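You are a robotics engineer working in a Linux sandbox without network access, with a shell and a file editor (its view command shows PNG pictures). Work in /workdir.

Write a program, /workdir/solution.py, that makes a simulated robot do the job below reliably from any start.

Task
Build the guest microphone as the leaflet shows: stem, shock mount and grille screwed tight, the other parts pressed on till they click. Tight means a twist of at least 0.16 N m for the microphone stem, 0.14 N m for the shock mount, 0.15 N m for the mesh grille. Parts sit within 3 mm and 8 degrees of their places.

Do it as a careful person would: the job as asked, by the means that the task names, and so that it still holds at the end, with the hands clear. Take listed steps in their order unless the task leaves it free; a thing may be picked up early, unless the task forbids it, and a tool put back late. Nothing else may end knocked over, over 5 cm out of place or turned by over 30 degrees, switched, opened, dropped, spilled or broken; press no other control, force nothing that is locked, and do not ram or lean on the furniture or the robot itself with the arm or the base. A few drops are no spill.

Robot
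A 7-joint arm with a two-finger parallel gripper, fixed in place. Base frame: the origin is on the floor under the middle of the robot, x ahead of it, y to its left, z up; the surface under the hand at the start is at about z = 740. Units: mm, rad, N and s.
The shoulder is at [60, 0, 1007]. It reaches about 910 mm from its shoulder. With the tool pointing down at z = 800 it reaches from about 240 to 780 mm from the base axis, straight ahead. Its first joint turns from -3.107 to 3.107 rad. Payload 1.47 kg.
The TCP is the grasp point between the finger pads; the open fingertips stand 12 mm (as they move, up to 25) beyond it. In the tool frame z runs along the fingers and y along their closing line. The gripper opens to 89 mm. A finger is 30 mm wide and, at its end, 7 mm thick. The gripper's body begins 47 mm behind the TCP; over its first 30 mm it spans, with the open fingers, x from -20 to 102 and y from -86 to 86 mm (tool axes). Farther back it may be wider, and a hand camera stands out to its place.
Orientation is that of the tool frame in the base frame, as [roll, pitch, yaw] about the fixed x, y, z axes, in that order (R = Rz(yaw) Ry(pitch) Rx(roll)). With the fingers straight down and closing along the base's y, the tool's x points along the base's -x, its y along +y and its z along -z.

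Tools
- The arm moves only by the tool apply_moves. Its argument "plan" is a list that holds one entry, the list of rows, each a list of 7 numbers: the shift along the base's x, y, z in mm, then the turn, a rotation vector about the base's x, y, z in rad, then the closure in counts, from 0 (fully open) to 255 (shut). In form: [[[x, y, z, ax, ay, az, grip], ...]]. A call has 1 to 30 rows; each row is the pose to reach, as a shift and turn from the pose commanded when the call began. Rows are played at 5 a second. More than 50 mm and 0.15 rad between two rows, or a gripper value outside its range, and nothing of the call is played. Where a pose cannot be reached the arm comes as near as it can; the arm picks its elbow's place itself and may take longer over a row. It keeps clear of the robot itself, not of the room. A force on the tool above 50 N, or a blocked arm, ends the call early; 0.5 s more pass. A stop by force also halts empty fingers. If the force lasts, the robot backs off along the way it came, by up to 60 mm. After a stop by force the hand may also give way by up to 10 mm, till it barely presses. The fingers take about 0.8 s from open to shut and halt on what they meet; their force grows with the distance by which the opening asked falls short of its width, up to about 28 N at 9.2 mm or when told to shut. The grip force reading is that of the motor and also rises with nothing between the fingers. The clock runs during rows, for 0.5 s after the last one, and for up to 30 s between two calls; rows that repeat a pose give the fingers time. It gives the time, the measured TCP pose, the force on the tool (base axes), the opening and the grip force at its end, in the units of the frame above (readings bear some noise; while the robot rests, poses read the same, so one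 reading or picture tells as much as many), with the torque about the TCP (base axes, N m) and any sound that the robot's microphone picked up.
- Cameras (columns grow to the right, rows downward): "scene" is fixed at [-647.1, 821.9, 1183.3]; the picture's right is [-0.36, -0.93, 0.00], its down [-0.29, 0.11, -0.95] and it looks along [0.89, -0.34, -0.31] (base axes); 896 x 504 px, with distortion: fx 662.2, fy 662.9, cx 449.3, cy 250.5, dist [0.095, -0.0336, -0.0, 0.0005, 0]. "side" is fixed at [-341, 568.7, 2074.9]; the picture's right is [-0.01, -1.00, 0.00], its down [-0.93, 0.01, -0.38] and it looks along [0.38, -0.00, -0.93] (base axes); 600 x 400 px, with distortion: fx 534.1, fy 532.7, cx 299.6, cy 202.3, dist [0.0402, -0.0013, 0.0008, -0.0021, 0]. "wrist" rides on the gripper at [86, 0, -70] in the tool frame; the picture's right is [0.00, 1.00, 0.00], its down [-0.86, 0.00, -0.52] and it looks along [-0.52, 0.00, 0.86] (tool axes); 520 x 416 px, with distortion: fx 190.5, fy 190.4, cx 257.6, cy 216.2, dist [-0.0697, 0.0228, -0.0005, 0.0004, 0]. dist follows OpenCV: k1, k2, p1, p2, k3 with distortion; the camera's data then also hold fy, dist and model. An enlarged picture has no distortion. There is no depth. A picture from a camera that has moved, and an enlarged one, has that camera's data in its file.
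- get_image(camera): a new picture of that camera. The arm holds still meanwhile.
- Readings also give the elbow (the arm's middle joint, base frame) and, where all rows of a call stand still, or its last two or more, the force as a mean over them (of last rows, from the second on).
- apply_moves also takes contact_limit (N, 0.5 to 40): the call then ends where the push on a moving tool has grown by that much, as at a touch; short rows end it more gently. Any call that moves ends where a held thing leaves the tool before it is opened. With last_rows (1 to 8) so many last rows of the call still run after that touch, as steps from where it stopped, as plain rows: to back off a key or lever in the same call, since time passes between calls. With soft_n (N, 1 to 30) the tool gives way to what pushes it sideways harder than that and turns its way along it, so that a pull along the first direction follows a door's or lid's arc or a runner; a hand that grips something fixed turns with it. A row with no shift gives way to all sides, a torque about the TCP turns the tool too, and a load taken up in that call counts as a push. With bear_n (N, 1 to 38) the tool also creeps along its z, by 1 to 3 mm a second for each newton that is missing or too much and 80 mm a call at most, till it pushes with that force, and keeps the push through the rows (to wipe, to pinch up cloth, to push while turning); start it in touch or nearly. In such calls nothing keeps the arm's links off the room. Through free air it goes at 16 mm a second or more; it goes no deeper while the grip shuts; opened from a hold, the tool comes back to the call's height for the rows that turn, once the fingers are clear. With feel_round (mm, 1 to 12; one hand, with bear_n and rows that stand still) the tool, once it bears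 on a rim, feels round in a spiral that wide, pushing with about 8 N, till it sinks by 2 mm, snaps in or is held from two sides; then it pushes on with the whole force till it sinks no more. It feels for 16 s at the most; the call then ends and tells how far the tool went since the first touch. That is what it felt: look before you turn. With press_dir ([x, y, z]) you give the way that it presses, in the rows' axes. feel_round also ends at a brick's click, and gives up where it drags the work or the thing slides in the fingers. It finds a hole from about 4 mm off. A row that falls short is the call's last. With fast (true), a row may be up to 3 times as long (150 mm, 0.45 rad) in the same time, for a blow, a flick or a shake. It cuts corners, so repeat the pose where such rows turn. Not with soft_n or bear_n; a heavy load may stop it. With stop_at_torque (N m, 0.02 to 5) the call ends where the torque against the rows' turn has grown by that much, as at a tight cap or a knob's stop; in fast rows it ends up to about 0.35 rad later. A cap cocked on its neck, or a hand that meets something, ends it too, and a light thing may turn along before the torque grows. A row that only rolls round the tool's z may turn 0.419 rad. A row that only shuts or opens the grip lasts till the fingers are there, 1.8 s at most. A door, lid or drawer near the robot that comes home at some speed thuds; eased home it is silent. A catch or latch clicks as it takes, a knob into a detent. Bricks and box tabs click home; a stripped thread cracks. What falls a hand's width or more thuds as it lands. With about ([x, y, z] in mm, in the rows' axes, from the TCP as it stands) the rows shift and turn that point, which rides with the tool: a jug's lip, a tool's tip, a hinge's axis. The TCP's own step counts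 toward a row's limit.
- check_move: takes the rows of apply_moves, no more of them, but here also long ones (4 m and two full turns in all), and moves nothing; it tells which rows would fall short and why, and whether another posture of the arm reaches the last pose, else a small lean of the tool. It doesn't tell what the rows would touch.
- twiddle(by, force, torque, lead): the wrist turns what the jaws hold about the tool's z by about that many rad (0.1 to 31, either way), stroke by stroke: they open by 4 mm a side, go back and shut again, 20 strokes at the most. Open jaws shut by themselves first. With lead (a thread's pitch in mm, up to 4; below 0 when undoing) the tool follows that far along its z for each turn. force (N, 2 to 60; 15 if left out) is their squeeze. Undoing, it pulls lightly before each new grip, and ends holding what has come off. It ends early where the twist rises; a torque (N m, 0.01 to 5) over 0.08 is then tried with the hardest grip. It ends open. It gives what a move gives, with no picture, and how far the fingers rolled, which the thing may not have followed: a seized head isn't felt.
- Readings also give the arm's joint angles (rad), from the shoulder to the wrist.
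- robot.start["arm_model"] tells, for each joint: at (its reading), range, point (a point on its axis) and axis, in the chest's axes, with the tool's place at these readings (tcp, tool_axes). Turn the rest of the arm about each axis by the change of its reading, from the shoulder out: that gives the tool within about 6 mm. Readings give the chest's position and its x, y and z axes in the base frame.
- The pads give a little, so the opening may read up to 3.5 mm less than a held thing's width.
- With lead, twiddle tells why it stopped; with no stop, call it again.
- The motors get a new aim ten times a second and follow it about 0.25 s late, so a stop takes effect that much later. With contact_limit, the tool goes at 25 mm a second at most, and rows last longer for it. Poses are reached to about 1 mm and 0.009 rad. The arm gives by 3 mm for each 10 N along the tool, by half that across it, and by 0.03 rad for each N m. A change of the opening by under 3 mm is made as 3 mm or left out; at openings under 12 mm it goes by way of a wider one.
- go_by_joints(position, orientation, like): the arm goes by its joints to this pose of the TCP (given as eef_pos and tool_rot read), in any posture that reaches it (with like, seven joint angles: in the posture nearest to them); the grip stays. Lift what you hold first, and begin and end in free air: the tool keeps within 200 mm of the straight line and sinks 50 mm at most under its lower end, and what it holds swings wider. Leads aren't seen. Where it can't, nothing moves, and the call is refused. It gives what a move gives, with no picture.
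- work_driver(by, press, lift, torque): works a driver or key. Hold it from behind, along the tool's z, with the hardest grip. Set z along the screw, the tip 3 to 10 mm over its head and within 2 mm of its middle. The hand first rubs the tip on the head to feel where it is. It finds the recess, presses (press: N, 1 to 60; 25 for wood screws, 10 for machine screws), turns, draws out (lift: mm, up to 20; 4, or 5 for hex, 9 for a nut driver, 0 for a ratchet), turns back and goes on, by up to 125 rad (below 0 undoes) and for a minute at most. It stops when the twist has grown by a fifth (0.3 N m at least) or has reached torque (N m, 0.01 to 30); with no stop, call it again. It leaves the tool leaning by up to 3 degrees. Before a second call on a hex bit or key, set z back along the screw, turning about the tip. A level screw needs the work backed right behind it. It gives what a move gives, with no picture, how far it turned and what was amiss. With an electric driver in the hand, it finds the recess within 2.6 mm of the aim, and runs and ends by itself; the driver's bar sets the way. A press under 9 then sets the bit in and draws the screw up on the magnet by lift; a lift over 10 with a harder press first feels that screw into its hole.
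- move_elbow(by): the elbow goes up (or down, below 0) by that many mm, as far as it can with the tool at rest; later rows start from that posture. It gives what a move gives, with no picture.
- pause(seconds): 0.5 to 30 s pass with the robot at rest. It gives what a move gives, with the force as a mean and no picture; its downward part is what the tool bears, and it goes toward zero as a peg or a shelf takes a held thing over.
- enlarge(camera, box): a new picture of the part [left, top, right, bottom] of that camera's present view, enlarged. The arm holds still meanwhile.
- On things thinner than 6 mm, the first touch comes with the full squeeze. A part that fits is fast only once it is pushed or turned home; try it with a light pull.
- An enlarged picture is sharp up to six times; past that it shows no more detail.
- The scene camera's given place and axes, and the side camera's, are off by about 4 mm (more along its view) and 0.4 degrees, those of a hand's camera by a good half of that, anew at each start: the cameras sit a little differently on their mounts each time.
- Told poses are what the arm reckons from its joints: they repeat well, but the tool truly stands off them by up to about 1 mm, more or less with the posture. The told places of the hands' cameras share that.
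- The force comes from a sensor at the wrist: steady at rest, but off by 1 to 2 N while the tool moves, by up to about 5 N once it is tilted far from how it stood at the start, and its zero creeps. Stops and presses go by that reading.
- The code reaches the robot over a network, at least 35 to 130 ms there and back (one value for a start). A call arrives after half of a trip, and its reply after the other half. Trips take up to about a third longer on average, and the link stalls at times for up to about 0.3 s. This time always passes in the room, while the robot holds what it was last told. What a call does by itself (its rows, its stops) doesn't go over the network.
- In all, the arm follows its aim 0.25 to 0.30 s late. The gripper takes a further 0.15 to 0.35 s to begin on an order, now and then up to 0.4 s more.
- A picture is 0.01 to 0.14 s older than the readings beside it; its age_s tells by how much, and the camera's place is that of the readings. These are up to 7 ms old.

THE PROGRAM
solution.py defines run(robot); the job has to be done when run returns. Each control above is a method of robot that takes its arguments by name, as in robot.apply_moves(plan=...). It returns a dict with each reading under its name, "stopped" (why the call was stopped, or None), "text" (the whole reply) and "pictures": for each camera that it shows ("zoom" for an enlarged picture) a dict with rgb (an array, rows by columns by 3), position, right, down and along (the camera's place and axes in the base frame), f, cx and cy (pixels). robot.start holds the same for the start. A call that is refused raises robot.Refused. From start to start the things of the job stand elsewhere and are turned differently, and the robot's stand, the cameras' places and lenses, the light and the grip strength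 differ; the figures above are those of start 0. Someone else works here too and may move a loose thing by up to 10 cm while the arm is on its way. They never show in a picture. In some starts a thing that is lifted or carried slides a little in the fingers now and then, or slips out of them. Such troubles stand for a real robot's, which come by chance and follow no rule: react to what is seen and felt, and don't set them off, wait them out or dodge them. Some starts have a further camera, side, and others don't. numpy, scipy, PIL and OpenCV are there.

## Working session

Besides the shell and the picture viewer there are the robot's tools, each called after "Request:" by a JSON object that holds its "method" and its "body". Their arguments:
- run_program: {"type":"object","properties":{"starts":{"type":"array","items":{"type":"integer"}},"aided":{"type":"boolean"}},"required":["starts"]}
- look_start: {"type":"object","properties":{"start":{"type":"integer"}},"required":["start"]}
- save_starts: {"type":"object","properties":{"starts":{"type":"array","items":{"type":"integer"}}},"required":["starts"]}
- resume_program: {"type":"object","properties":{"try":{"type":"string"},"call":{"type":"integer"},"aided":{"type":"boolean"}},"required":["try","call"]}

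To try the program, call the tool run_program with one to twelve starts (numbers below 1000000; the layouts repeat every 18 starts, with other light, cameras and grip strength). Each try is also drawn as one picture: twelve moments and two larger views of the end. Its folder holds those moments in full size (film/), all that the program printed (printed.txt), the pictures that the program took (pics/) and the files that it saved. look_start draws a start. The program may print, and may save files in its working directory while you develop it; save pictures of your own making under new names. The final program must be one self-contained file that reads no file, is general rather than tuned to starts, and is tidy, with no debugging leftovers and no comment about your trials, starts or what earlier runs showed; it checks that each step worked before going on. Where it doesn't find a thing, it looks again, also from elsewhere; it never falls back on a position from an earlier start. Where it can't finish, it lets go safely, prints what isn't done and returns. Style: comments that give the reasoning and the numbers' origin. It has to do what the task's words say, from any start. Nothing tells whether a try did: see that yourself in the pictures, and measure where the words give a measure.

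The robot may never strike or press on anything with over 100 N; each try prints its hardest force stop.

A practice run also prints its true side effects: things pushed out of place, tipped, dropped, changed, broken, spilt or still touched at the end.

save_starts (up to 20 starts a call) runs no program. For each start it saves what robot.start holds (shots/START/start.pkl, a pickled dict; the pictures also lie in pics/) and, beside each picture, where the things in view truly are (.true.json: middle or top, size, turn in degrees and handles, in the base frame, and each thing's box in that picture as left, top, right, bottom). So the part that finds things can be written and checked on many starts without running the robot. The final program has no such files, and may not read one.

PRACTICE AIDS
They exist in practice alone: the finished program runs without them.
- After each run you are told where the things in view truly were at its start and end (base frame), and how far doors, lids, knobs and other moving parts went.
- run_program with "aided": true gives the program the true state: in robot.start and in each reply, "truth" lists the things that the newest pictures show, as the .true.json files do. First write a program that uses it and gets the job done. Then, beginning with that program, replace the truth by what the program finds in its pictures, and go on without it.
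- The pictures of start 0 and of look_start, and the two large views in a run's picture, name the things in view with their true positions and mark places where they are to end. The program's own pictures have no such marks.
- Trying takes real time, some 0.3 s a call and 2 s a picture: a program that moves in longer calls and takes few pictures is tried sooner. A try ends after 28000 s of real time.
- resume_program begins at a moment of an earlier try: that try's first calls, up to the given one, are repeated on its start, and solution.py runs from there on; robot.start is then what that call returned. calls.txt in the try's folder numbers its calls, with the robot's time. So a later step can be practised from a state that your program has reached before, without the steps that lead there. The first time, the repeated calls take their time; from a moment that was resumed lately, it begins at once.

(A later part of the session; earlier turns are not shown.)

```bash
cd /workdir; cat src/d_vision.py
```

```text
# ----------------------------------------------------------------------------------------------
# Seeing
# ----------------------------------------------------------------------------------------------

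# Colours as measured on the things: log of red over green, of blue over green and of brightness,
# each less that of the board in the same light; then the spread of each.
PALETTE = np.array([
    [0.01, 0.00, -0.10, 0.045, 0.03, 0.35],  # BOARD
    [0.47, -0.08, 0.20, 0.035, 0.035, 0.30],  # WOOD
    [0.33, 0.10, 0.15, 0.08, 0.06, 0.35],  # STEEL
    [0.34, 0.14, -0.65, 0.09, 0.05, 0.22],  # BLACK
    [0.33, 0.12, -0.20, 0.06, 0.05, 0.18],  # GREY
    [0.37, 0.09, 0.55, 0.04, 0.05, 0.22],  # WHITE
    [0.06, 0.38, -0.10, 0.07, 0.07, 0.30],  # BLUE
    [0.38, -0.38, -0.10, 0.12, 0.14, 0.40],  # GOLD
    [0.76, -0.38, 0.00, 0.07, 0.12, 0.25],  # ORANGE
    [0.78, -0.25, -0.65, 0.08, 0.12, 0.20],  # CAVITY
], np.float32)


def camera_pose(picture):
    frame = pose(picture["position"])
    frame[:3, :3] = np.transpose([picture[axis] for axis in ("right", "down", "along")])
    return frame


class View:
    """An enlarged (so undistorted) picture, and the camera's pose."""

    def __init__(self, picture, tint=None):
        # Logarithms make contrasts the same in light and shade; the 20 keeps black's grain down.
        self.logs = cv2.GaussianBlur(np.log(picture["rgb"].astype(np.float32) + 20), (0, 0), 0.9)
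        self.focal, self.middle = picture["f"], np.array([picture["cx"], picture["cy"]])
        self.frame = camera_pose(picture)
        self.tint = tint  # the board's colour in this camera

    @cached_property
    def tones(self):
        red, green, blue = np.moveaxis(self.logs, 2, 0)
        return np.dstack([red - green, blue - green, (red + green + blue) / 3])

    @property
    def green(self):
        """The board whatever the colour cast: its red is about 0.33 and its blue 0.17 under."""
        return (self.tones[..., 0] < -0.18) & (self.tones[..., 1] < -0.04)

    @cached_property
    def likeness(self):
        """For each pixel and colour, how much more it is like that than like the ground."""
        fits = np.dstack([np.exp(-0.5 * (((self.tones - self.tint - row[:3]) / row[3:]) ** 2).sum(2))
                          for row in PALETTE])
        rivals = fits[..., [BOARD, WOOD]].sum(2, keepdims=True) * (np.arange(len(PALETTE)) > WOOD)
        return fits / (fits + rivals + 0.04)

    @property
    def eye(self):
        return place_of(self.frame)

    def local(self, points):
        return (points - self.eye) @ self.frame[:3, :3]

    def pixels(self, points):
        local = self.local(points)
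        return self.middle + self.focal * local[..., :2] / np.maximum(local[..., 2:], 1)

    def sample(self, image, pixels):
        """An image's values at a 2-D array of pixels; NaN where they fall outside."""
        return cv2.remap(image, pixels.astype(np.float32), None, cv2.INTER_LINEAR,
                         borderMode=cv2.BORDER_CONSTANT, borderValue=[np.nan] * 4)


def hidden(points, eye, things):
    """Which of the points lie behind these things, as seen from the eye."""
    strides = np.r_[1.5, 3, 5, np.arange(8, 40, 4), np.arange(40, 300, 7)]
    rays = points[:, None] + unit(eye - points)[:, None] * strides[:, None]
    covered = np.zeros(len(points), bool)
    for thing in things:
        covered |= thing.shape.distance(thing.pose, rays, 0).min(1) < -0.5
    return covered


def visible_edges(thing, view, others):
    """Indices of the edge samples that should show in this view."""
    shape = thing.shape
    towards = unit(carry(inv(thing.pose), view.eye[None]) - shape.edges)
    faces = ((shape.before * towards).sum(1) > 0) * 1 + ((shape.after * towards).sum(1) > 0)
    chosen = np.flatnonzero((faces == 1) | (faces == 2) & shape.marked)
    # Edges that run towards the eye crowd together in the picture: thin them out to match.
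    crosswise = np.cumsum(length(np.cross(shape.tangents, towards))[chosen])
    chosen = chosen[np.diff(np.floor(crosswise), prepend=0) > 0]
    return chosen[~hidden(carry(thing.pose, shape.edges[chosen]), view.eye, [thing, *others])]


def edge_misses(view, points, tangents, reach):
    """Looks for the picture's edge within reach (mm) across each of these edge samples.

    Gives for those in the picture: the points, how far off the edge lies (mm), how clear it is
    (0 to 1), and the direction in which the point would have to go.
    """
    pixels = view.pixels(points)
    along = unit(view.pixels(points + 0.1 * tangents) - pixels)
    across = along[:, ::-1] * [1, -1]
    local = view.local(points)
    per_mm = view.focal / local[:, 2]
    offsets = np.linspace(-1, 1, 25) * np.maximum(reach * per_mm, 2.5)[:, None]
    line = pixels[:, None] + across[:, None] * offsets[..., None]
    along = along * np.maximum(0.6 * per_mm, 1)[:, None]  # a mean over 3 mm evens the mesh out
    slope = sum(side * view.sample(view.logs, line + (side * across + aside * along)[:, None])
                for side in (-1, 1) for aside in range(-2, 3)) / 5
    inside = np.isfinite(slope).all(axis=(1, 2))
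    strength = np.nan_to_num(length(slope))
    # Steps of 0.15 (in logs, over 2 px) are well above the board's lines and the wood's grain.
    clear = strength[:, 1:-1] ** 2 / (strength[:, 1:-1] ** 2 + 0.15 ** 2)
    peaks = (strength[:, 1:-1] >= strength[:, :-2]) & (strength[:, 1:-1] > strength[:, 2:])
    nearness = np.exp(-0.7 * np.linspace(-1, 1, 25)[1:-1] ** 2)
    rows, best = np.arange(len(points)), np.argmax(clear * peaks * nearness, axis=1)
    a, b, c = (strength[rows, best + k] for k in range(3))
    between = np.clip(0.5 * (c - a) / np.maximum(2 * b - a - c, 1e-6), -0.5, 0.5)
    miss = (offsets[rows, best + 1] + between * (offsets[:, 1] - offsets[:, 0])) / per_mm
    way = np.c_[across, -(across * local[:, :2]).sum(1) / local[:, 2]] @ view.frame[:3, :3].T
    return points[inside], miss[inside], (clear * peaks)[rows, best][inside], way[inside]


Fit = namedtuple("Fit", "support count correction")


def fit_edges(thing, views, spread, others=(), reaches=(5, 4, 3, 2, 1.3, 1.3), camera_spread=0):
    """Moves the thing's pose till its edges lie on those of the pictures.

    The spread tells how far it may be off (shift in mm, turn in rad; 0 holds it). With a camera
    spread, the camera's seat on the hand is fitted too and the views are corrected. Gives the
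    share of the edge samples that were found in place (none if too few are in view to tell),
    their count, and the correction of the camera.
    """
    spreads = np.r_[spread, np.broadcast_to(camera_spread, 6)]
    moved, correction, support = np.zeros(12), np.eye(4), 0.0
    for reach in reaches:
        rows, misses, clears = [], [], []
        for view in views:
            chosen = visible_edges(thing, view, others)
            if not len(chosen):
                continue
            points, miss, clear, way = edge_misses(
                view, carry(thing.pose, thing.shape.edges[chosen]),
                thing.shape.tangents[chosen] @ thing.pose[:3, :3].T, reach)
            seen_way = way @ view.frame[:3, :3]
            rows.append(np.c_[way, np.cross(points - thing.centre, way),
                              -seen_way, -np.cross(view.local(points), seen_way)] * spreads)
            misses.append(miss)
            clears.append(clear)
        if sum(map(len, misses)) < 12:
            return Fit(0.0, 0, correction)
        rows, misses, clears = map(np.concatenate, (rows, misses, clears))
        step = np.zeros(12)
        for _ in range(4):  # reweighted least squares, so that stray edges count for little
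            weights = clears / (1 + ((misses - rows @ step) / (0.3 * reach)) ** 2)
            normal = rows.T @ (rows * weights[:, None]) + np.eye(12)
            step = np.linalg.solve(normal, rows.T @ (weights * misses) - moved)
        support = np.mean(clears * np.exp(-((misses - rows @ step) / 0.8) ** 2))
        moved, step, centre = moved + step, step * spreads, thing.centre
        thing.pose = pose(centre + step[:3], step[3:6]) @ pose(-centre) @ thing.pose
        correction = correction @ pose(step[6:9], step[9:])
        for view in views:
            view.frame = view.frame @ pose(step[6:9], step[9:])
    return Fit(support, len(misses), correction)


def hulls_of(things):
    return [carry(thing.pose, hull) for thing in things for hull in thing.shape.hulls]


def blanked(view, image, hulls):
    """A copy of an image of the view, with NaN where the solids round these point sets show."""
    mask = np.zeros(image.shape[:2], np.uint8)
    for points in hulls:
        points = points[view.local(points)[:, 2] > 10]
        if len(points) > 2:
            cv2.fillConvexPoly(mask, cv2.convexHull(view.pixels(points).astype(np.int32)), 1)
    image = image.astype(np.float32)
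    image[cv2.dilate(mask, np.ones((5, 5), np.uint8)) > 0] = np.nan
    return image


def from_above(views, images, height):
    """The images as maps of a level plane; NaN where one does not show it."""
    return np.array([view.sample(image, view.pixels(MAP + UP * height))
                     for view, image in zip(views, images)])


def known_mean(values, weights=1.0, axis=0, slack=1e-6):
    """A weighted mean that passes over NaN; slack pulls it to zero where little is known."""
    weights = weights * np.isfinite(values)
    return (np.nan_to_num(values) * weights).sum(axis) / (weights.sum(axis) + slack)


def green_patch(views):
    """Pose and size of the rectangle round the largest green patch on the table, or None."""
    maps = from_above(views, [view.green.astype(np.float32) for view in views], BOARD_Z)
    mask = (np.nan_to_num(maps).max(0) > 0.5).astype(np.uint8)
    mask = cv2.morphologyEx(mask, cv2.MORPH_OPEN, np.ones((3, 3), np.uint8))
    count, labels, stats, _ = cv2.connectedComponentsWithStats(mask)
    if count < 2 or stats[1:, cv2.CC_STAT_AREA].max() * CELL ** 2 < 0.1 * BOARD_SIZE.prod():
        return None
    cells = MAP[labels == 1 + np.argmax(stats[1:, cv2.CC_STAT_AREA])]
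    middle, size, degrees = cv2.minAreaRect(cells[:, :2].astype(np.float32))
    frame = pose((*middle, TABLE_Z), UP * np.radians(degrees + 90 * (size[0] < size[1])))
    if frame[:2, 1] @ middle < 0:  # its y shall point away from the robot
        frame = frame @ turned(UP, np.pi)
    return frame, np.sort(size)[::-1]


def colour_scores(shape, poses, view, likeness):
    """How well each pose has the thing's colours inside its outline, and not just outside.

    Gives the scores (1 at best) and the share of the thing that the view shows.
    """
    def look_up(points, colours):
        column, row = np.moveaxis(view.pixels(carry(poses, points)).round().astype(int), -1, 0)
        inside = (row >= 0) & (row < len(likeness)) & (column >= 0) & (column < likeness.shape[1])
        return np.where(inside, likeness[row * inside, column * inside, colours], np.nan)

    towards = unit(carry(inv(poses), view.eye[None])[:, 0] - shape.centre)
    facing = (towards @ shape.normals.T).clip(0)
    within = look_up(shape.spots, shape.colours)
    first = unit(np.cross(towards, (0.8, 0.6, 0.1)))
    outward = (np.cos(full_circle(20))[:, None] * first[:, None]
               + np.sin(full_circle(20))[:, None] * np.cross(towards, first)[:, None])
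    halo = shape.extremes[np.argmax(outward @ shape.extremes.T, axis=2)]
    halo = halo + outward * (2.5 + shape.radius / 25)
    sides = np.roll(halo, -1, axis=1) - halo
    around = np.concatenate([look_up(halo + sides * t, -1) for t in (0.1, 0.3, 0.5, 0.7, 0.9)], 1)
    scores = (known_mean(within, facing, axis=1)
              - known_mean(around, np.tile(length(sides), 5), axis=1))
    return scores, known_mean(np.isfinite(within), facing, axis=1)


class Search:
    """Looks for one thing in a set of views, leaving out where some other things show.

    Patches of its colours give places; there each stance is scored by colour, the best are shaken
    into better poses, and their edges decide.
    """

    def __init__(self, thing, views, room, left_out=()):
        self.thing, self.shape, self.views, self.room = thing, thing.shape, views, room
        self.images = []
        for view in views:  # with a last layer for any of its colours
            any_colour = view.likeness[..., np.unique(self.shape.colours)].max(2)
            image = np.dstack([view.likeness, any_colour])
            self.images.append(blanked(view, image, hulls_of(left_out)))

    def colour(self, poses):
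        scores, shares = np.swapaxes([colour_scores(self.shape, poses, view, image)
                                      for view, image in zip(self.views, self.images)], 0, 1)
        return known_mean(scores, shares ** 2, slack=0.1)

    def places(self, allowed):
        """The likeliest of the map's allowed cells: patches of its colours and about its size."""
        height = BOARD_Z + min(self.shape.centre[2], 18)
        layers = [image[..., -1].copy() for image in self.images]
        plan, size = known_mean(from_above(self.views, layers, height)), self.thing.blob / CELL
        blobs = (cv2.GaussianBlur(plan, (0, 0), 0.6 * size)
                 - cv2.GaussianBlur(plan, (0, 0), 1.5 * size))
        peaks = allowed & (blobs > 0.04) & (blobs == cv2.dilate(blobs, np.ones((7, 7), np.uint8)))
        return MAP[peaks][np.argsort(-blobs[peaks])[:5]]

    def guesses(self, places, offsets):
        """Rough poses at these places: the best standing, lying and upside-down ones."""
        kinds = np.round(tilt_of(self.thing.stances) / (np.pi / 2))
        found = []
        for place in places:
            poses = pose(place + offsets, UP * heading_of(self.room.board.pose))[:, None]
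            poses = self.room.settled(self.shape, poses @ self.thing.stances)
            scores = self.colour(poses.reshape(-1, 4, 4)).reshape(poses.shape[:2])
            order = np.argsort(-scores.max(0))
            for kind in np.unique(kinds):
                found += [(scores[:, k].max(), poses[scores[:, k].argmax(), k])
                          for k in order[kinds[order] == kind][:2]]
        found.sort(key=lambda entry: -entry[0])
        return [self.shaken(guess) for score, guess in found[:7] if score > 0.5 * found[0][0]]

    def shaken(self, guess):
        """Moves a pose to the mean of the best of many near ones, in narrowing rounds."""
        random = np.random.default_rng(0)

        def moved(steps):
            centre = carry(guess, self.shape.centre[None])[0]
            poses = pose(centre + steps[..., :3], steps[..., 3:]) @ pose(-centre) @ guess
            return self.room.settled(self.shape, poses)

        for width in (1, 0.6, 0.3):
            steps = random.normal(size=(100, 6)) * self.thing.shake * width
            guess = moved(steps[np.argsort(-self.colour(moved(steps)))[:12]].mean(0))
        return guess

    def best(self, guesses):
        """The merit (colour score plus share of edges found) and the pose of the best guess."""
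        others, results = self.room.known(but=[self.thing]), [(0.0, None)]
        for guess in guesses:
            trial = Thing(self.thing.name, self.shape, pose=guess)
            support = fit_edges(trial, self.views, self.thing.shake, others).support
            doubt = 0.1 * (tilt_of(trial.pose) > 2.4)  # parts are seldom left on their heads
            merit = self.colour(trial.pose[None])[0] + support - doubt
            results.append((merit, trial.pose))
        return max(results, key=lambda result: result[0])
```

```bash
cd /workdir; cat src/e_eyes.py
```

```text
# ----------------------------------------------------------------------------------------------
# Looking for things with the hand's camera
# ----------------------------------------------------------------------------------------------

LEAST_MERIT = 0.75  # seen closely, a part in its true pose scores 0.95 to 1.6
LEAST_FAR_MERIT = 0.5  # from afar, 0.7 or more
LEAST_SUPPORT = 0.3  # edges found: 0.45 to 0.9 of a thing that is there, under 0.2 of one gone
LEVEL_SPREAD = np.array([1, 1, 0, 0, 0, 0.015])  # of a thing that rests flat: x, y and heading


class Eyes:
    def __init__(self, robot, arm, room):
        self.robot, self.arm, self.room = robot, arm, room
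        self.lens = robot.start["pictures"]["wrist"]
        self.mounting = inv(arm.tool) @ camera_pose(self.lens)  # as told, in the tool frame
        self.correction = None  # of that, once it has been measured
        self.tint = None
        self.sweeps = 0
        self.in_doubt = True  # whether things need a new survey
        # The board shows in the first pictures well enough to tell where to look closer.
        patch = green_patch([View(picture) for picture in robot.start["pictures"].values()])
        ahead = np.arctan2(arm.tool[1, 3], arm.tool[0, 3])
        under_hand = turned(UP, ahead - np.pi / 2) @ pose((0, 500, TABLE_Z))
        room.board.pose = patch[0] if patch else under_hand

    def take(self, box):
        """An enlarged picture, with the gripper blanked out."""
        reply = self.robot.enlarge(camera="wrist", box=[float(side) for side in box])
        view = View(reply["pictures"]["zoom"], self.tint)
        if self.correction is not None:
            view.frame = view.frame @ self.correction
        pieces = [carry(self.arm.tool, piece) for piece in gripper_pieces(self.arm.opening)]
        view.logs = blanked(view, view.logs, pieces)
        return view

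    def zoom(self, point, radius):
        """A picture of a ball round a point."""
        lens, (rows, columns) = self.lens, self.lens["rgb"].shape[:2]
        seen = carry(inv(self.arm.tool @ self.mounting), point[None])[0]
        depth = max(seen[2], 30)
        ray = np.clip(seen[:2] / depth, -1.3, 1.3)
        bend = 1 + lens["dist"][0] * (ray @ ray) + lens["dist"][1] * (ray @ ray) ** 2
        middle = np.array([lens["cx"], lens["cy"]]) + lens["f"] * ray * bend
        # Off the axis a ball's picture is stretched; past six times there is no more detail.
        half = max(lens["f"] * radius / depth * np.sqrt(1 + ray @ ray), rows / 12)
        half = min(half, rows / 2) * np.array([columns / rows, 1])
        middle = np.clip(middle, half, np.array([columns, rows]) - half)
        return self.take([*(middle - half), *(middle + half)])

    def look_at(self, thing):
        return self.zoom(thing.centre, thing.shape.radius + 12)

    def sweep(self):
        """Wide pictures from four stations; each sweep turns the hand another way."""
        arm, (rows, columns) = self.arm, self.lens["rgb"].shape[:2]
        turn = (0, 0.5, -0.5, 1.2, -1.2)[self.sweeps % 5]
        self.sweeps += 1
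        views = []
        # With the camera on the far side and a lean of 0.2 rad, the picture above the fingers
        # spans the board and the table's near edge; with 0.7, the board and the leaflet.
        for along, lean in ((-170, 0.2), (0, 0.2), (0, 0.7), (170, 0.2)):
            hand = turned(EX, lean) @ turned(UP, turn - np.pi / 2) @ HAND_DOWN
            offsets = grid([0, -40, 40], [0, -50, 50], [0, 60, 200])
            stations = self.room.board.pose @ pose(offsets + (along, -60, SAFE_Z + 20 - TABLE_Z))
            paths = arm.ranked((stations @ hand)[:, None], arm.moving_points(), 20,
                               merits=-length(offsets))
            if arm.go_to_first(paths) is None:
                continue
            for left in (0, 0.41):
                view = self.take([left * columns, 0, (left + 0.59) * columns, 0.59 * rows])
                view.logs = blanked(view, view.logs, hulls_of([arm.held] if arm.held else []))
                views.append(view)
        return views

    def find_board(self):
        """Sweeps till the pictures hold the whole board, and gives them."""
        board = self.room.board
        for _ in range(6):
            views = self.sweep()
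            if self.correction is not None and views:  # it is measured already, and fixed
                return views
            patch = green_patch(views) if views else None
            if patch is None:
                board.pose = turned(UP, -1.0) @ board.pose  # look further round the robot
                continue
            moved = length(place_of(patch[0]) - place_of(board.pose))
            board.pose = patch[0]
            if moved < 100 and np.abs(patch[1] - BOARD_SIZE).max() < 40:
                self.tint = np.median(np.concatenate([view.tones[view.green] for view in views]), 0)
                for view in views:
                    view.tint = self.tint
                return views
        raise Setback("the work board is not in sight")

    def spot(self, thing, views, allowed, last):
        """The thing's pose in wide pictures, or None; the last known pose is tried too."""
        room = self.room
        search = Search(thing, views, room, left_out=room.known(but=[thing, room.holder]))
        if thing.blob:
            offsets = grid(*[[-0.5, 0, 0.5]] * 2, [0]) * thing.blob
            guesses = search.guesses(search.places(allowed), offsets)
        else:  # too large to make a patch of its own: try it everywhere
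            guesses = search.guesses([np.zeros(3)], MAP[::7, ::7][allowed[::7, ::7]])
        merit, found = search.best(guesses)
        if last is not None and search.best([last])[0] > max(merit - 0.15, LEAST_FAR_MERIT):
            return last  # which may come from a closer look
        return found if merit > LEAST_FAR_MERIT else None

    def survey(self):
        """Finds anew all that is loose on and round the board."""
        room = self.room
        views = self.find_board()
        self.sort_out(views)
        if self.correction is None:
            self.calibrate(views)
            for thing in room.known(but=[room.foot]):  # the corrected pictures tell better
                thing.pose = None
            fit_edges(room.board, views, 5 * LEVEL_SPREAD, [room.foot])
            self.sort_out(views)
        self.in_doubt = False

    def sort_out(self, views):
        """Tells from wide pictures what is where."""
        room = self.room
        screen, near = room.parts[-1], room.beyond_board(MAP) < 220
        loose = [part for part in room.parts if part not in [*room.built, self.arm.held]]
        last = {thing: thing.pose for thing in [room.foot, *loose]}
        assembly = room.assembly()
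        if self.correction is not None:  # from afar it may seem turned round; it is known better
            turn = heading_of(inv(room.board.pose) @ room.foot.pose)
            assembly.stances = stances(assembly.shape, turned(UP, turn + np.linspace(-1, 1, 9)))
        for thing in last:
            thing.pose = None
        room.place_foot(None)
        found = self.spot(assembly, views, near, last[room.foot])
        room.place_foot(last[room.foot] if found is None else found)
        if room.leaflet.pose is None:
            behind = (np.abs(room.on_board(MAP)[..., :2] - (0, 310)) < (250, 130)).all(2)
            room.leaflet.pose = self.spot(room.leaflet, views, behind, None)
        # Large and plainly coloured parts go first, so that they can't be taken for the others.
        for part in sorted(loose, key=lambda part: (part.round, part.twist > 0, -part.blob)):
            part.pose = self.spot(part, views, near, last[part])
            if part is screen and screen.pose is not None and room.holder.pose is None:
                room.holder.pose = screen.pose
        for part in loose:  # what did not show is still kept clear of
            part.pose = last[part] if part.pose is None else part.pose
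        self.map_clutter(views)
        if found is None:
            raise Setback("the microphone foot is not in sight")
        if room.holder.pose is None:  # the hand must not go down beside a tall thing unseen
            raise Setback("the pop screen is not in sight")

    def map_clutter(self, views):
        """Marks the cells that no picture shows as bare table or board, or as a known thing."""
        room = self.room
        bare = [blanked(view, view.likeness[..., [BOARD, WOOD]].max(2), hulls_of(room.known()))
                for view in views]
        maps = from_above(views, bare, TABLE_Z)
        unknown = np.isfinite(maps).any(0) & (np.nan_to_num(maps).max(0) < 0.25)
        unknown &= room.on_board(MAP)[..., 1] > -BOARD_SIZE[1] / 2  # nearer lies the floor
        # What is under 20 mm wide is a shadow or a fringe.
        unknown = cv2.morphologyEx(np.uint8(unknown), cv2.MORPH_OPEN, np.ones((5, 5), np.uint8))
        room.clutter = cv2.distanceTransform(1 - unknown, cv2.DIST_L2, 5).clip(0, 250) * CELL

    def calibrate(self, far_views):
        """Measures how the camera sits on the hand: the foot must be in one place in the far
        pictures, and in near ones with the hand rolled all round."""
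        arm, room, foot = self.arm, self.room, self.room.foot
        near_views = []
        outward = np.arctan2(foot.centre[1], foot.centre[0])
        for roll in (0.8, 2.3, -0.8, -2.3):
            stations = (pose(foot.centre + np.outer((145, 200, 260), UP))
                        @ turned(UP, outward + np.pi + roll) @ HAND_DOWN)
            paths = arm.ranked(stations[:, None], arm.moving_points(), 25, merits=(40, 20, 0))
            if arm.go_to_first(paths) is not None:
                near_views.append(self.look_at(foot))
        results, others = [], room.known(but=[foot])
        for flip in (0, np.pi):  # from afar, the foot's two ends look alike
            trial = Thing(foot.name, foot.shape, pose=foot.pose @ turned(UP, flip))
            views = list(map(copy, near_views + far_views))
            # The data sheet puts the camera's seat within about 2.5 mm and 0.005 rad.
            fit = fit_edges(trial, views, 5 * LEVEL_SPREAD, others, (8, 6, 4, 3, 2, 2, 1.3, 1.3),
                            [2.5] * 3 + [0.005] * 3)
            supports = [fit_edges(copy(trial), [view], LEVEL_SPREAD, others, (1.3,)).support
                        for view in views[:len(near_views)]]
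            results.append((supports, trial.pose, fit.correction))
        supports, found, correction = max(results, key=lambda result: sum(result[0]))
        if len(supports) < 2 or min(supports) < LEAST_SUPPORT:
            raise Setback("the foot is not where it seemed to be")
        foot.pose, self.correction = found, correction
        for view in far_views:
            view.frame = view.frame @ correction

    def close_views(self, thing):
        """Pictures of a thing from three sides, from as near as the arm can safely come."""
        arm, centre, radius = self.arm, thing.centre, thing.shape.radius
        across = np.cross(unit(centre * (1, 1, 0)), UP)
        hands = (turned(across, np.array([0, 0.45]))[:, None] @ turned(UP, full_circle(12))
                 @ HAND_DOWN).reshape(-1, 4, 4)
        # Where in the picture the thing shall be (above the fingers), and how far off.
        aims = unit(grid([-0.45, 0, 0.45], [-0.6, -0.3, 0], [1]))
        aims = np.concatenate([aims * (distance + 1.2 * radius) for distance in (160, 260)])
        places = centre - carry(hands @ self.mounting, aims)
        tools = shifted(hands[:, None], places).reshape(-1, 4, 4)
        sights = place_of(tools @ self.mounting) - centre
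        lines = centre + sights[:, None] * np.linspace(0.15, 1, 18)[:, None]
        openness = self.room.distance(lines, ignore=[thing, arm.held]).min(1).clip(0, 25)
        # From about 30 degrees off the vertical both a part's top and its side show.
        merits = openness - length(sights) / 25 - 30 * np.abs(np.arccos(unit(sights)[:, 2]) - 0.52)
        views = []
        for _ in range(3):
            apart = np.min([length(unit(sights) - unit(view.eye - centre)) for view in views]
                           + [np.full(len(tools), 0.7)], axis=0)
            paths = arm.ranked(tools[:, None], arm.moving_points(), 25, merits=merits + 50 * apart)
            if arm.go_to_first(paths) is not None:
                views.append(self.zoom(centre, radius + 20))
        return views

    def find_on_seat(self, part, views):
        """The part's pose if it is on its place, partly on or askew; else None. Among things of
        like colours, only its edges tell."""
        home = self.room.home(part)
        askew = pose(UP * part.entry, np.cross(UP, turned(UP, full_circle(6))[:, :3, 0]) * 0.35)
        partly = pose(np.outer(np.arange(0, part.entry + 3, 4), UP))
        trials = [Thing(part.name, part.shape, pose=home @ guess) for guess in [*partly, *askew]]
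        others = self.room.known(but=[part])
        supports = [fit_edges(trial, views, part.shake, others).support for trial in trials]
        return trials[np.argmax(supports)].pose if max(supports) > 1.4 * LEAST_SUPPORT else None

    def inspect(self, part):
        """Takes a close look where the part is believed to be; tells whether it is there."""
        room = self.room
        views = self.close_views(part)
        if not views:
            raise Setback("the hand can't get near enough to see it")
        found = self.find_on_seat(part, views) if room.near_home(part) else None
        if found is None:
            search = Search(part, views, room)
            near = grid(*[[-7, 0, 7]] * 2, [0])
            merit, found = search.best([part.pose, *search.guesses([part.centre], near)])
            if found is not None:  # the two ends of a part can look much alike
                flipped = found @ pose(2 * part.shape.centre) @ turned(EY, np.pi)
                merit, found = search.best([found, search.shaken(flipped)])
            if merit < LEAST_MERIT:
                return False
        # The pop screen's faces look alike; it is to face on the foot as it does in its holder.
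        backward = not part.round and found[:3, 0] @ room.foot.pose[:3, 0] < 0
        part.pose = found @ turned(UP, np.pi * backward)
        return True

    def locate(self, part):
        room = self.room
        if part.pose is not None and not room.near_home(part):  # it may have slipped in mid-air
            part.pose = room.settled(part.shape, part.pose)
        for attempt in range(5):
            if attempt == 2:  # it may have dropped onto its own place
                part.pose = shifted(room.home(part), UP * part.rest)
            elif attempt or part.pose is None:
                self.survey()
            if part.pose is not None and self.inspect(part):
                return
            part.pose = None
        raise Setback("it is nowhere in sight")

    def check(self, thing, view, spread, if_hidden=False):
        """Corrects a thing's pose from one picture; tells whether the thing is there."""
        trial = copy(thing)
        others = [other for other in self.room.known() if other.name != thing.name]
        fit = fit_edges(trial, [view], spread, others)
        if fit.support > LEAST_SUPPORT:
            thing.pose = trial.pose
        return fit.support > LEAST_SUPPORT if fit.count else if_hidden

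    def check_hold(self, views):
        """Corrects the held part's pose in the fingers; tells whether it was made out.

        The pads fix it across them, so it can only slide and swing between them. One camera tells
        distance poorly: that stays as it was at the grip, unless the part has clearly moved.
        """
        arm, part, views = self.arm, self.arm.held, list(map(copy, views))
        sight = (part.centre - views[0].eye) @ arm.tool[:3, :3]
        axes = turned(EY, np.arctan2(sight[0], sight[2]))  # the tool's, with z along that line
        for view in views:
            view.frame = inv(arm.tool @ axes) @ view.frame
        flattening = arm.opening / part.width if part.squeeze else 1
        squashed = inv(arm.hold) @ np.diag([1, flattening, 1, 1]) @ arm.hold

        def fitted(stride, spread):
            x, swing, z = stride  # a swing of 1 moves the part's far end by about 1 mm
            start = pose((x, 0, z), EY * swing / (1.5 * part.shape.radius)) @ inv(axes) @ arm.hold
            trial = Thing(part.name, part.shape, pose=start @ squashed)
            return fit_edges(trial, views, spread), trial.pose @ inv(squashed)

        def merit(fit, found):
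            """Counts edges, lest a pose gain by hiding some; large slides are the rarer ones."""
            step = step_between(inv(axes) @ arm.hold @ pose(part.shape.centre),
                                found @ pose(part.shape.centre))
            gain = (fit.support - LEAST_SUPPORT) * fit.count / max(kept.count, 50)
            return gain - 0.002 * length(step[:3]) - 0.3 * length(step[3:])

        kept, found = fitted((0, 0, 0), (2.5, 0.4, 2.5, 0.004, 0.008, 0.004))
        fit = kept
        place = carry(found, part.shape.centre[None])[0]
        deeper = place[2] - carry(inv(arm.tool @ axes), part.centre[None])[0, 2]
        if abs(deeper) < 4:  # no more than the camera errs by
            line = place - views[0].eye
            found = shifted(found, -line * deeper / line[2])
        strides = grid([-7, 0, 7], [-7, 0, 7], [0])
        if kept.support < 1.5 * LEAST_SUPPORT:
            strides = grid(*[np.arange(-21, 22, 7)] * 2, [-6, 6])
        slid = max((fitted(stride, (2.5, 0.4, 2.5, 0.004, 0.05, 0.004)) for stride in strides),
                   key=lambda result: merit(*result))
        if merit(*slid) > merit(kept, found) + 0.08:
            fit, found = slid
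        if fit.support > LEAST_SUPPORT:
            arm.take_hold(part, axes @ found)
        return fit.support > LEAST_SUPPORT
```

```bash
cd /workdir; cat src/f_job.py
```

```text
# ----------------------------------------------------------------------------------------------
# The job
# ----------------------------------------------------------------------------------------------

STANDOFF = 70.0  # the hand stops this far back from a grip, to look once more
HOVER = 45.0  # from this far over its entry, a held part does not hide what it goes on
ROLL_LIMIT = 2.7  # strokes stay 0.35 rad short of the last joint's stops
TURNS = 3  # of each thread
# Angles between the fingers and a part's axis, the handiest first. Over 0 the camera is towards
# the part's top; at 65 a lying part is taken with little lean, and stood up with the hand clear.
SLANTS = np.radians([0, -10, -20, -30, 15, 30, 40, 65, 78, 90, -90, 115, 140, 155])


def holds_of(part):
    """Poses that the part may have in the tool frame, each with the width between the pads."""
    spins = (0.5,) if part.round else (0.5, -0.5)
    for width, waist in ((part.width, part.waist), *part.other_grips):
        for slant, reach, higher, spin in product(SLANTS, (12, 8.5, 5), (0, 4), spins):
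            hold = (pose(UP * (tip_reach(width) - reach)) @ turned(EY, np.pi - slant)
                    @ pose(-UP * (waist + higher)) @ turned(UP, np.pi * spin))
            if part.shape.distance(hold, hand_points(width + 3), 5).min() > 0.5:
                yield hold, width


def alike(part, frame):
    """The poses in which the part looks as it does in this one."""
    if not part.round:
        return frame[None]
    level = np.cross(UP, axis_of(frame)) @ frame[:3, :3]  # as x lies in a grip from above
    return frame @ turned(UP, np.arctan2(level[1], level[0]) + full_circle(32))


def backed(tools, distances):
    """Each tool pose, drawn back along its fingers by each of the distances."""
    return tools[:, None] @ pose(-np.outer(distances, UP))


def raised(tools, heights):
    return shifted(tools[:, None], np.outer(heights, UP))


def open_hand(width, gap):
    """The hand opened round a width, as far forward as its tips come when they shut on it."""
    opening = width + 2 * gap
    return hand_points(opening) + UP * max(0, tip_reach(width) - tip_reach(opening))


class Builder:
    def __init__(self, robot):
        self.room = Room()
        self.arm = Arm(robot, self.room)
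        self.eyes = Eyes(robot, self.arm, self.room)
        self.tries = 0  # to put the part on with the present grip
        self.uses = Counter()  # of each hold, on the present part

    # Planning

    def grip_paths(self, part, hold, width, gap):
        """Ways down to the part for this hold, each ending with the lift."""
        tools = alike(part, part.pose) @ inv(hold)
        paths = np.concatenate([backed(tools, (STANDOFF, 40, 15, 0)), raised(tools, [STANDOFF])], 1)
        lean = np.pi - tilt_of(tools)
        return self.arm.ranked(paths[lean < 0.9], open_hand(width, gap), 0.7 * gap,
                               merits=-20 * lean[lean < 0.9])

    def seat_paths(self, part, hold, width, spare=2.0):
        """Ways down to the part's place for this hold, each ending with the retreat. Before the
        grip they are planned with room to spare, since the true hold will differ a little."""
        tools = alike(part, self.room.home(part)) @ pose(UP * (part.rest - spare)) @ inv(hold)
        paths = np.concatenate([raised(tools, (part.entry - part.rest + HOVER, 20, 0)),
                                backed(tools, (30, STANDOFF))], 1)
        return self.arm.ranked(paths, open_hand(width, 5), 1.0 + spare, ignore=[part])

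    def parking_paths(self, part, hold, width):
        """Ways to set the part down on free board: upright if the hold allows that, else lying
        with its top away from the robot, which is how it is best taken up again."""
        room = self.room
        spots = carry(room.board.pose, grid(np.arange(-240, 241, 40), np.arange(-80, 81, 40), [25]))
        air = room.distance(spots, ignore=[part], horizon=80)
        reach = length(spots[:, :2] - self.arm.kinematics.points[0, :2])
        merits = air.clip(0, 80) / 2 - np.abs(reach - 480) / 10
        best = [index for index in np.argsort(-merits) if air[index] > part.shape.radius + 8][:12]
        spots, merits = spots[best], merits[best]
        outward = pose(spots, np.outer(np.arctan2(spots[:, 1], spots[:, 0]), UP))[:, None]
        lying = turned(UP, np.linspace(-1.5, 1.5, 7)) @ turned(EY, np.pi / 2)
        both_ways_up = lying[:, None] @ turned(UP, np.array([0.5, -0.5]) * np.pi)
        for turns in (turned(UP, full_circle(16)), both_ways_up):
            poses = room.settled(part.shape, outward @ stances(part.shape, turns))
            tools = poses.reshape(-1, 4, 4) @ inv(hold)
            paths = np.concatenate([raised(tools, (STANDOFF, 30, 0)), backed(tools, [STANDOFF])], 1)
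            paths = self.arm.ranked(paths, open_hand(width, 5), 6, ignore=[part],
                                    merits=np.repeat(merits, poses.shape[1]))
            if len(paths):
                break
        return paths

    def approach(self, part):
        """Opens the hand and brings it before the part, with the handiest hold that can put the
        part on, or else with one that can set it down better. A hold that has twice come to
        nothing is passed over. Gives the grip's pose, the hold and its width."""
        arm = self.arm
        holds = [(hold, width) for hold, width in holds_of(part) if self.uses[hold.tobytes()] < 2]
        for onward, gap, (hold, width) in product((self.seat_paths, self.parking_paths), (8, 4),
                                                  holds):
            paths = self.grip_paths(part, hold, width, gap)
            if len(paths) and len(onward(part, hold, width)):
                arm.set_opening(width + 2 * gap)
                path = arm.go_to_first(paths)
                if path is not None:
                    return path[3], hold, width
        raise Setback("the hand can't get at it")

    # Taking and leaving

    def pick(self, part):
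        arm, eyes = self.arm, self.eyes
        grip, hold, width = self.approach(part)
        part.pose = grip @ hold
        if not eyes.check(part, eyes.look_at(part), (0.7, 0.7, 0.2, 0.005, 0.005, 0.01)):
            raise Setback("it is no longer where it was")
        grip = part.pose @ inv(hold)
        arm.slide(grip @ pose(-UP * (STANDOFF - 10)))
        arm.feel(grip @ pose(-UP * 6))
        if length(place_of(arm.tool) - place_of(grip)) > 9:
            raise Setback("the fingers touched something on the way down")
        arm.feel(grip, pace=2.5)
        arm.set_opening(part.squeeze)
        if not (part.squeeze or width) - 5 < arm.opening < width + 2.5:  # pads give by 3.5 mm
            raise Setback(f"the fingers closed to {arm.opening:.0f} mm instead of on it")
        # The pads have centred it, but along them it is where it was seen.
        off = step_between(hold, inv(arm.tool) @ part.pose) * (1, 0, 1, 0, 1, 0)
        arm.take_hold(part, stepped(hold, off))
        arm.held_width, arm.clicked, self.tries = width, False, 0
        self.uses[hold.tobytes()] += 1
        if not self.lift():
            raise Setback("it is caught on something")

    def lift(self):
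        """Raises the held part by 40 mm, pulling only lightly; tells whether it came. From its
        place, where it may sit askew, it comes off along its axis."""
        arm, start, part = self.arm, self.arm.tool, self.arm.held
        way = axis_of(part.pose) if self.room.near_home(part) and tilt_of(part.pose) < 0.6 else UP
        return not (arm.feel(shifted(start, way * 6), pace=1.5, force=6)
                    or arm.feel(shifted(start, way * 40), force=8))

    def let_go(self):
        """Opens the fingers by 5 mm a side and draws them back along their length."""
        arm = self.arm
        arm.held = None
        arm.set_opening(max(arm.held_width, arm.opening) + 10)
        arm.slide(arm.tool @ pose(-UP * STANDOFF))

    def park(self, part):
        """Sets the held part down on the board."""
        arm = self.arm
        path = arm.go_to_first(self.parking_paths(part, arm.hold, arm.held_width))
        if path is None:
            raise Setback("there is no room to set it down")
        place = path[2] @ arm.hold
        self.eyes.check_hold([self.eyes.look_at(part)])
        tool = place @ inv(arm.hold)
        arm.slide(shifted(tool, UP * (STANDOFF - 10)))
        if not arm.feel(shifted(tool, UP * 8)):
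            arm.feel(shifted(tool, -UP * 6), pace=1.5)
        self.let_go()

    # Putting a part on

    def sight_seat(self, part, whole_foot):
        """Measures, in the same pictures, the held part and what it is to go on. Gives the tool's
        pose in which the part is home."""
        room, eyes = self.room, self.eyes
        ends = np.stack([place_of(room.home(part)) + UP * part.entry, place_of(part.pose)])
        close = eyes.zoom(ends.mean(0), length(ends[1] - ends[0]) / 3 + 32)
        if not eyes.check_hold([close, eyes.look_at(part)]):
            raise Setback("it does not sit in the fingers as it was taken")
        if whole_foot:
            if not eyes.check(room.foot, eyes.look_at(room.foot), 2 * LEVEL_SPREAD, if_hidden=True):
                eyes.in_doubt = True
                raise Setback("the foot is no longer where it was")
            room.place_foot(room.foot.pose)
        # The nearest edges tell best where the mouth is: from the bottom up, shift the foot to
        # agree with each thing on it.
        for below in map(copy, [room.foot, *(room.built if part.round else [])][-3:]):
            before = place_of(below.pose)
            eyes.check(below, close, (0.5, 0.5, 0, 0, 0, 0))
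            room.place_foot(shifted(room.foot.pose, place_of(below.pose) - before))
        homes = alike(part, room.home(part))
        home = homes[np.argmin(length(step_between(part.pose, homes)[:, 3:]))]
        return home @ inv(self.arm.hold)

    def over_seat(self, part):
        """How far the part's underside is above its place."""
        return part.pose[2, 3] - self.room.home(part)[2, 3]

    def insert(self, part):
        """Lowers the held part onto its stud or into its socket, as far as it goes by itself."""
        arm = self.arm
        self.tries += 1
        if arm.go_to_first(self.seat_paths(part, arm.hold, arm.held_width, 0)) is None:
            raise Setback("there is no way to its place")
        for height, whole_foot in ((12, True), (3, False)):
            tool = self.sight_seat(part, whole_foot)
            change = step_between(arm.tool, tool)
            if length(change[:2]) > 15 or length(change[3:]) > 0.2:  # more than the plan allows for
                raise Setback("it has shifted in the fingers")
            arm.slide(shifted(tool, UP * (part.entry + height)))
        arm.slide(shifted(tool, UP * (part.entry + 3)))  # once more, to take up the arm's play
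        if part.squeeze:
            # Squeezed, the foam binds on the grille's dome; let go, it slides down by itself.
            with suppress(Slipped):
                arm.feel(shifted(tool, UP * (part.entry - 14)), pace=1.0, force=2.5)
            self.let_go()
            part.pose = shifted(self.room.home(part), UP * part.rest)
        elif not (self.lower(part, tool) or self.feel_for_mouth(part, tool)):
            raise Setback("it did not go on")

    def lower(self, part, tool):
        """Lowers the part towards the tool's pose till it touches; tells whether it went in."""
        if not self.arm.feel(shifted(tool, -UP * 4), pace=1.5):
            self.eyes.in_doubt = True
            raise Setback("it met nothing where its place was")
        return self.over_seat(part) < part.rest + 2.5  # rims lie 4.5 mm or more over the rest

    def feel_for_mouth(self, part, tool):
        """Searches on from a rim; tells whether the part went in."""
        arm, rim = self.arm, self.over_seat(part)
        if part.round:
            arm.bear(8, 3, feel_round=4)
            depth = self.over_seat(part)
            arm.relax(8)
            return depth < part.rest + (4.5 if rim - depth > 2.5 else 2.5)
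        # Rubbing would swing the pop screen in the fingers, so it hops from spot to spot of a
        # spiral. They lie 1 mm apart, for a slot with 0.5 mm to spare on each side.
        for count in range(1, 13):
            aim = shifted(tool, turned(UP, 2.4 * count)[:3, 0] * 0.55 * np.sqrt(count))
            arm.slide(shifted(aim, UP * (rim + 2)))
            if self.lower(part, aim):
                return True
        return False

    def is_on(self, part):
        """Whether the part is on its place, fast or not. Its height is seen to about 3 mm."""
        off = place_of(part.pose) - place_of(self.room.home(part))
        highest = part.entry if part.squeeze else part.rest + 3.5
        return length(off[:2]) < 4 and -5 < off[2] < highest and tilt_of(part.pose) < 0.14

    def confirm(self, part):
        if not self.eyes.check(part, self.eyes.look_at(part), (0.7, 0.7, 1.5, 0.01, 0.01, 0.01)):
            raise Setback("it is not to be seen on its place")
        if not self.is_on(part):
            raise Setback("it does not sit on its place")

    def come_over(self, part, opening, tips):
        """Brings the fingers over a part that is on its place, along its axis, and checks that it
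        is there. Gives the tool's pose with the fingertips at a height over its underside."""
        arm = self.arm
        place = place_of(part.pose) + UP * (tips + tip_reach(opening))
        tools = pose(place, np.outer(full_circle(16), UP)) @ HAND_DOWN
        arm.set_opening(opening)
        path = arm.go_to_first(
            arm.ranked(raised(tools, (STANDOFF, 30, 0)), hand_points(opening), 2, ignore=[part]))
        if path is None:
            raise Setback("the hand can't get over it")
        before = place_of(part.pose)
        self.confirm(part)
        return shifted(path[-1], (place_of(part.pose) - before) * (1, 1, 0))

    # Making it fast

    def free_roll(self, part):
        """The widest range of the last joint through which the hand can roll where it is."""
        arm = self.arm
        angles = np.linspace(-ROLL_LIMIT, ROLL_LIMIT, 37)
        tools = arm.tool @ turned(UP, angles - arm.joints[6])
        joints = np.tile(arm.joints, (len(angles), 1))
        free = arm.gaps(tools, joints, hand_points(part.width + 10), [part])[0].min(1) > 2
        here = np.argmin(np.abs(angles - arm.joints[6]))
        run = angles[free & (np.cumsum(~free) == np.cumsum(~free)[here])]
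        if len(run) < 6:
            raise Setback("there is no room to turn it")
        return run[0], run[-1]

    def roll(self, angle, pace, lead=0.0, **options):
        """Rolls the hand clockwise, following a thread down; tells whether a stop ended that."""
        count = int(np.ceil(abs(angle) / pace))
        angles = np.arange(1, count + 1) / count * angle
        return self.arm.play(np.outer(angles, [0, 0, -lead / (2 * np.pi), 0, 0, -1]), **options)

    def screw(self, part):
        """Turns the part home, stroke by stroke, and on till the twist is well over the mark."""
        arm = self.arm
        tips = part.waist - 12
        if arm.held and tilt_of(arm.hold) > np.pi - 0.1:
            arm.held = None
        else:
            if arm.held:
                self.let_go()
            if arm.feel(self.come_over(part, part.width + 12, tips + 1)):
                raise Setback("the fingers touched something on the way down")
        first, last = self.free_roll(part)
        axis, arm.held_width = place_of(arm.tool) * (1, 1, 0), part.width
        turned_by, creep, twists = 0.0, 0, [0.0]
        while turned_by < 2 * np.pi * (TURNS + 2):
            arm.set_opening(part.width + 10)
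            while arm.joints[6] > first + 0.15:
                self.roll(max(first - arm.joints[6], -2.9), 0.4)
            left = max(0, TURNS - turned_by / (2 * np.pi)) * part.lead
            height = self.room.home(part)[2, 3] + left + tips + tip_reach(part.width)
            arm.slide(pose(axis + UP * height, UP * (heading_of(arm.tool) + np.pi)) @ HAND_DOWN)
            unloaded = arm.reply["moment"][2]
            arm.set_opening(0)
            if abs(arm.opening - part.width) > 4:
                raise Setback("it is not between the fingers")
            while arm.joints[6] < last - 0.1:
                start, heading = arm.joints[6], heading_of(arm.tool)
                if creep:  # the twist rises over a third of a radian, up to a hard stop
                    self.roll(0.035, 1, part.lead)
                    creep -= 1
                elif self.roll(min(last - start, 2.9), 0.4 if turned_by < 13 else 0.1, part.lead,
                               stop_at_torque=0.08):
                    creep = 8
                turned_by += wrapped(heading - heading_of(arm.tool))
                twists.append(arm.reply["moment"][2] - unloaded)
                if twists[-1] > 0.07:
                    creep = 4
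                # Readings scatter by about 0.02 N m, hence two of them and a third to spare.
                if min(twists[-2:]) > 1.35 * part.twist or twists[-1] > 2.5 * part.twist:
                    self.let_go()
                    return
        raise Setback("it turns without getting tight")

    def bear_down(self, travel):
        """Presses ever harder, up to the most that a push fit needs, till the part clicks or the
        hand has sunk by the travel."""
        arm, top = self.arm, self.arm.tool[2, 3]
        for force in (6, 11, 16, 21, 26, 31):
            arm.bear(force, 7, soft_n=1)
            if arm.clicked or top - arm.tool[2, 3] > travel:
                break
        arm.relax(force)

    def press(self, part):
        """Presses the part home: in the grip or, if it slides in that, with the fingertips."""
        arm = self.arm
        if arm.held:
            arm.held = None
            self.bear_down(part.rest + 1)
            self.let_go()
        if not arm.clicked:
            tool = self.come_over(part, part.pin, part.crown)
            depth = self.over_seat(part)
            if not arm.feel(shifted(tool, UP * 6)):
                arm.feel(shifted(tool, -UP * (depth + 5)), pace=1.5)
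            self.bear_down(depth + 8)
            arm.slide(shifted(arm.tool, UP * STANDOFF))
        if not arm.clicked:
            raise Setback("it did not click")

    # The whole

    def advance(self, part):
        """Takes the part as far as it can be taken in one go; tells whether it is home."""
        arm = self.arm
        if self.eyes.in_doubt:
            self.eyes.survey()
        if not arm.held:
            self.eyes.locate(part)
            if not self.is_on(part):
                self.pick(part)
        if arm.held:
            if self.tries >= 2 or not len(self.seat_paths(part, arm.hold, arm.held_width, 0)):
                self.park(part)
                return False
            self.insert(part)
        if part.twist:
            self.screw(part)
        else:
            self.press(part)
        part.pose = self.room.home(part)
        self.confirm(part)
        return True

    def back_off(self):
        """Gets clear after a setback: with the part, unless that is gone or caught."""
        arm, part = self.arm, self.arm.held
        with suppress(Setback):
            if part and self.lift():
                # The opening does not tell whether the foam is still there.
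                if not part.squeeze or self.eyes.check_hold([self.eyes.look_at(part)]):
                    return
            arm.held = None
            arm.set_opening(arm.opening + 12)
            arm.feel(arm.tool @ pose(-UP * 45), force=10)

    def retire(self):
        """Sets down what is still held, and takes the hand clear."""
        for _ in range(3):
            with suppress(Setback):
                if self.arm.held:
                    self.park(self.arm.held)
                self.arm.feel(shifted(self.arm.tool, UP * 40), force=10)
                return

    def install(self, part):
        self.arm.clicked = False
        self.uses.clear()
        for attempt in range(12):
            self.eyes.in_doubt |= attempt % 4 == 3 and not self.arm.held
            try:
                if self.advance(part):
                    self.room.built.append(part)
                    self.room.place_foot(self.room.foot.pose)
                    return
            except Setback as setback:
                print(f"{part.name}: {setback}")
                self.back_off()
        raise Setback(f"the {part.name} could not be put on")


def run(robot):
    builder = Builder(robot)
    try:
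        for part in builder.room.parts:
            builder.install(part)
    except Setback as setback:
        print(f"Stopped: {setback}.")
    builder.retire()
    missing = [part.name for part in builder.room.parts if part not in builder.room.built]
    print(f"Not done: {', '.join(missing)}." if missing else "The microphone is built.")
```

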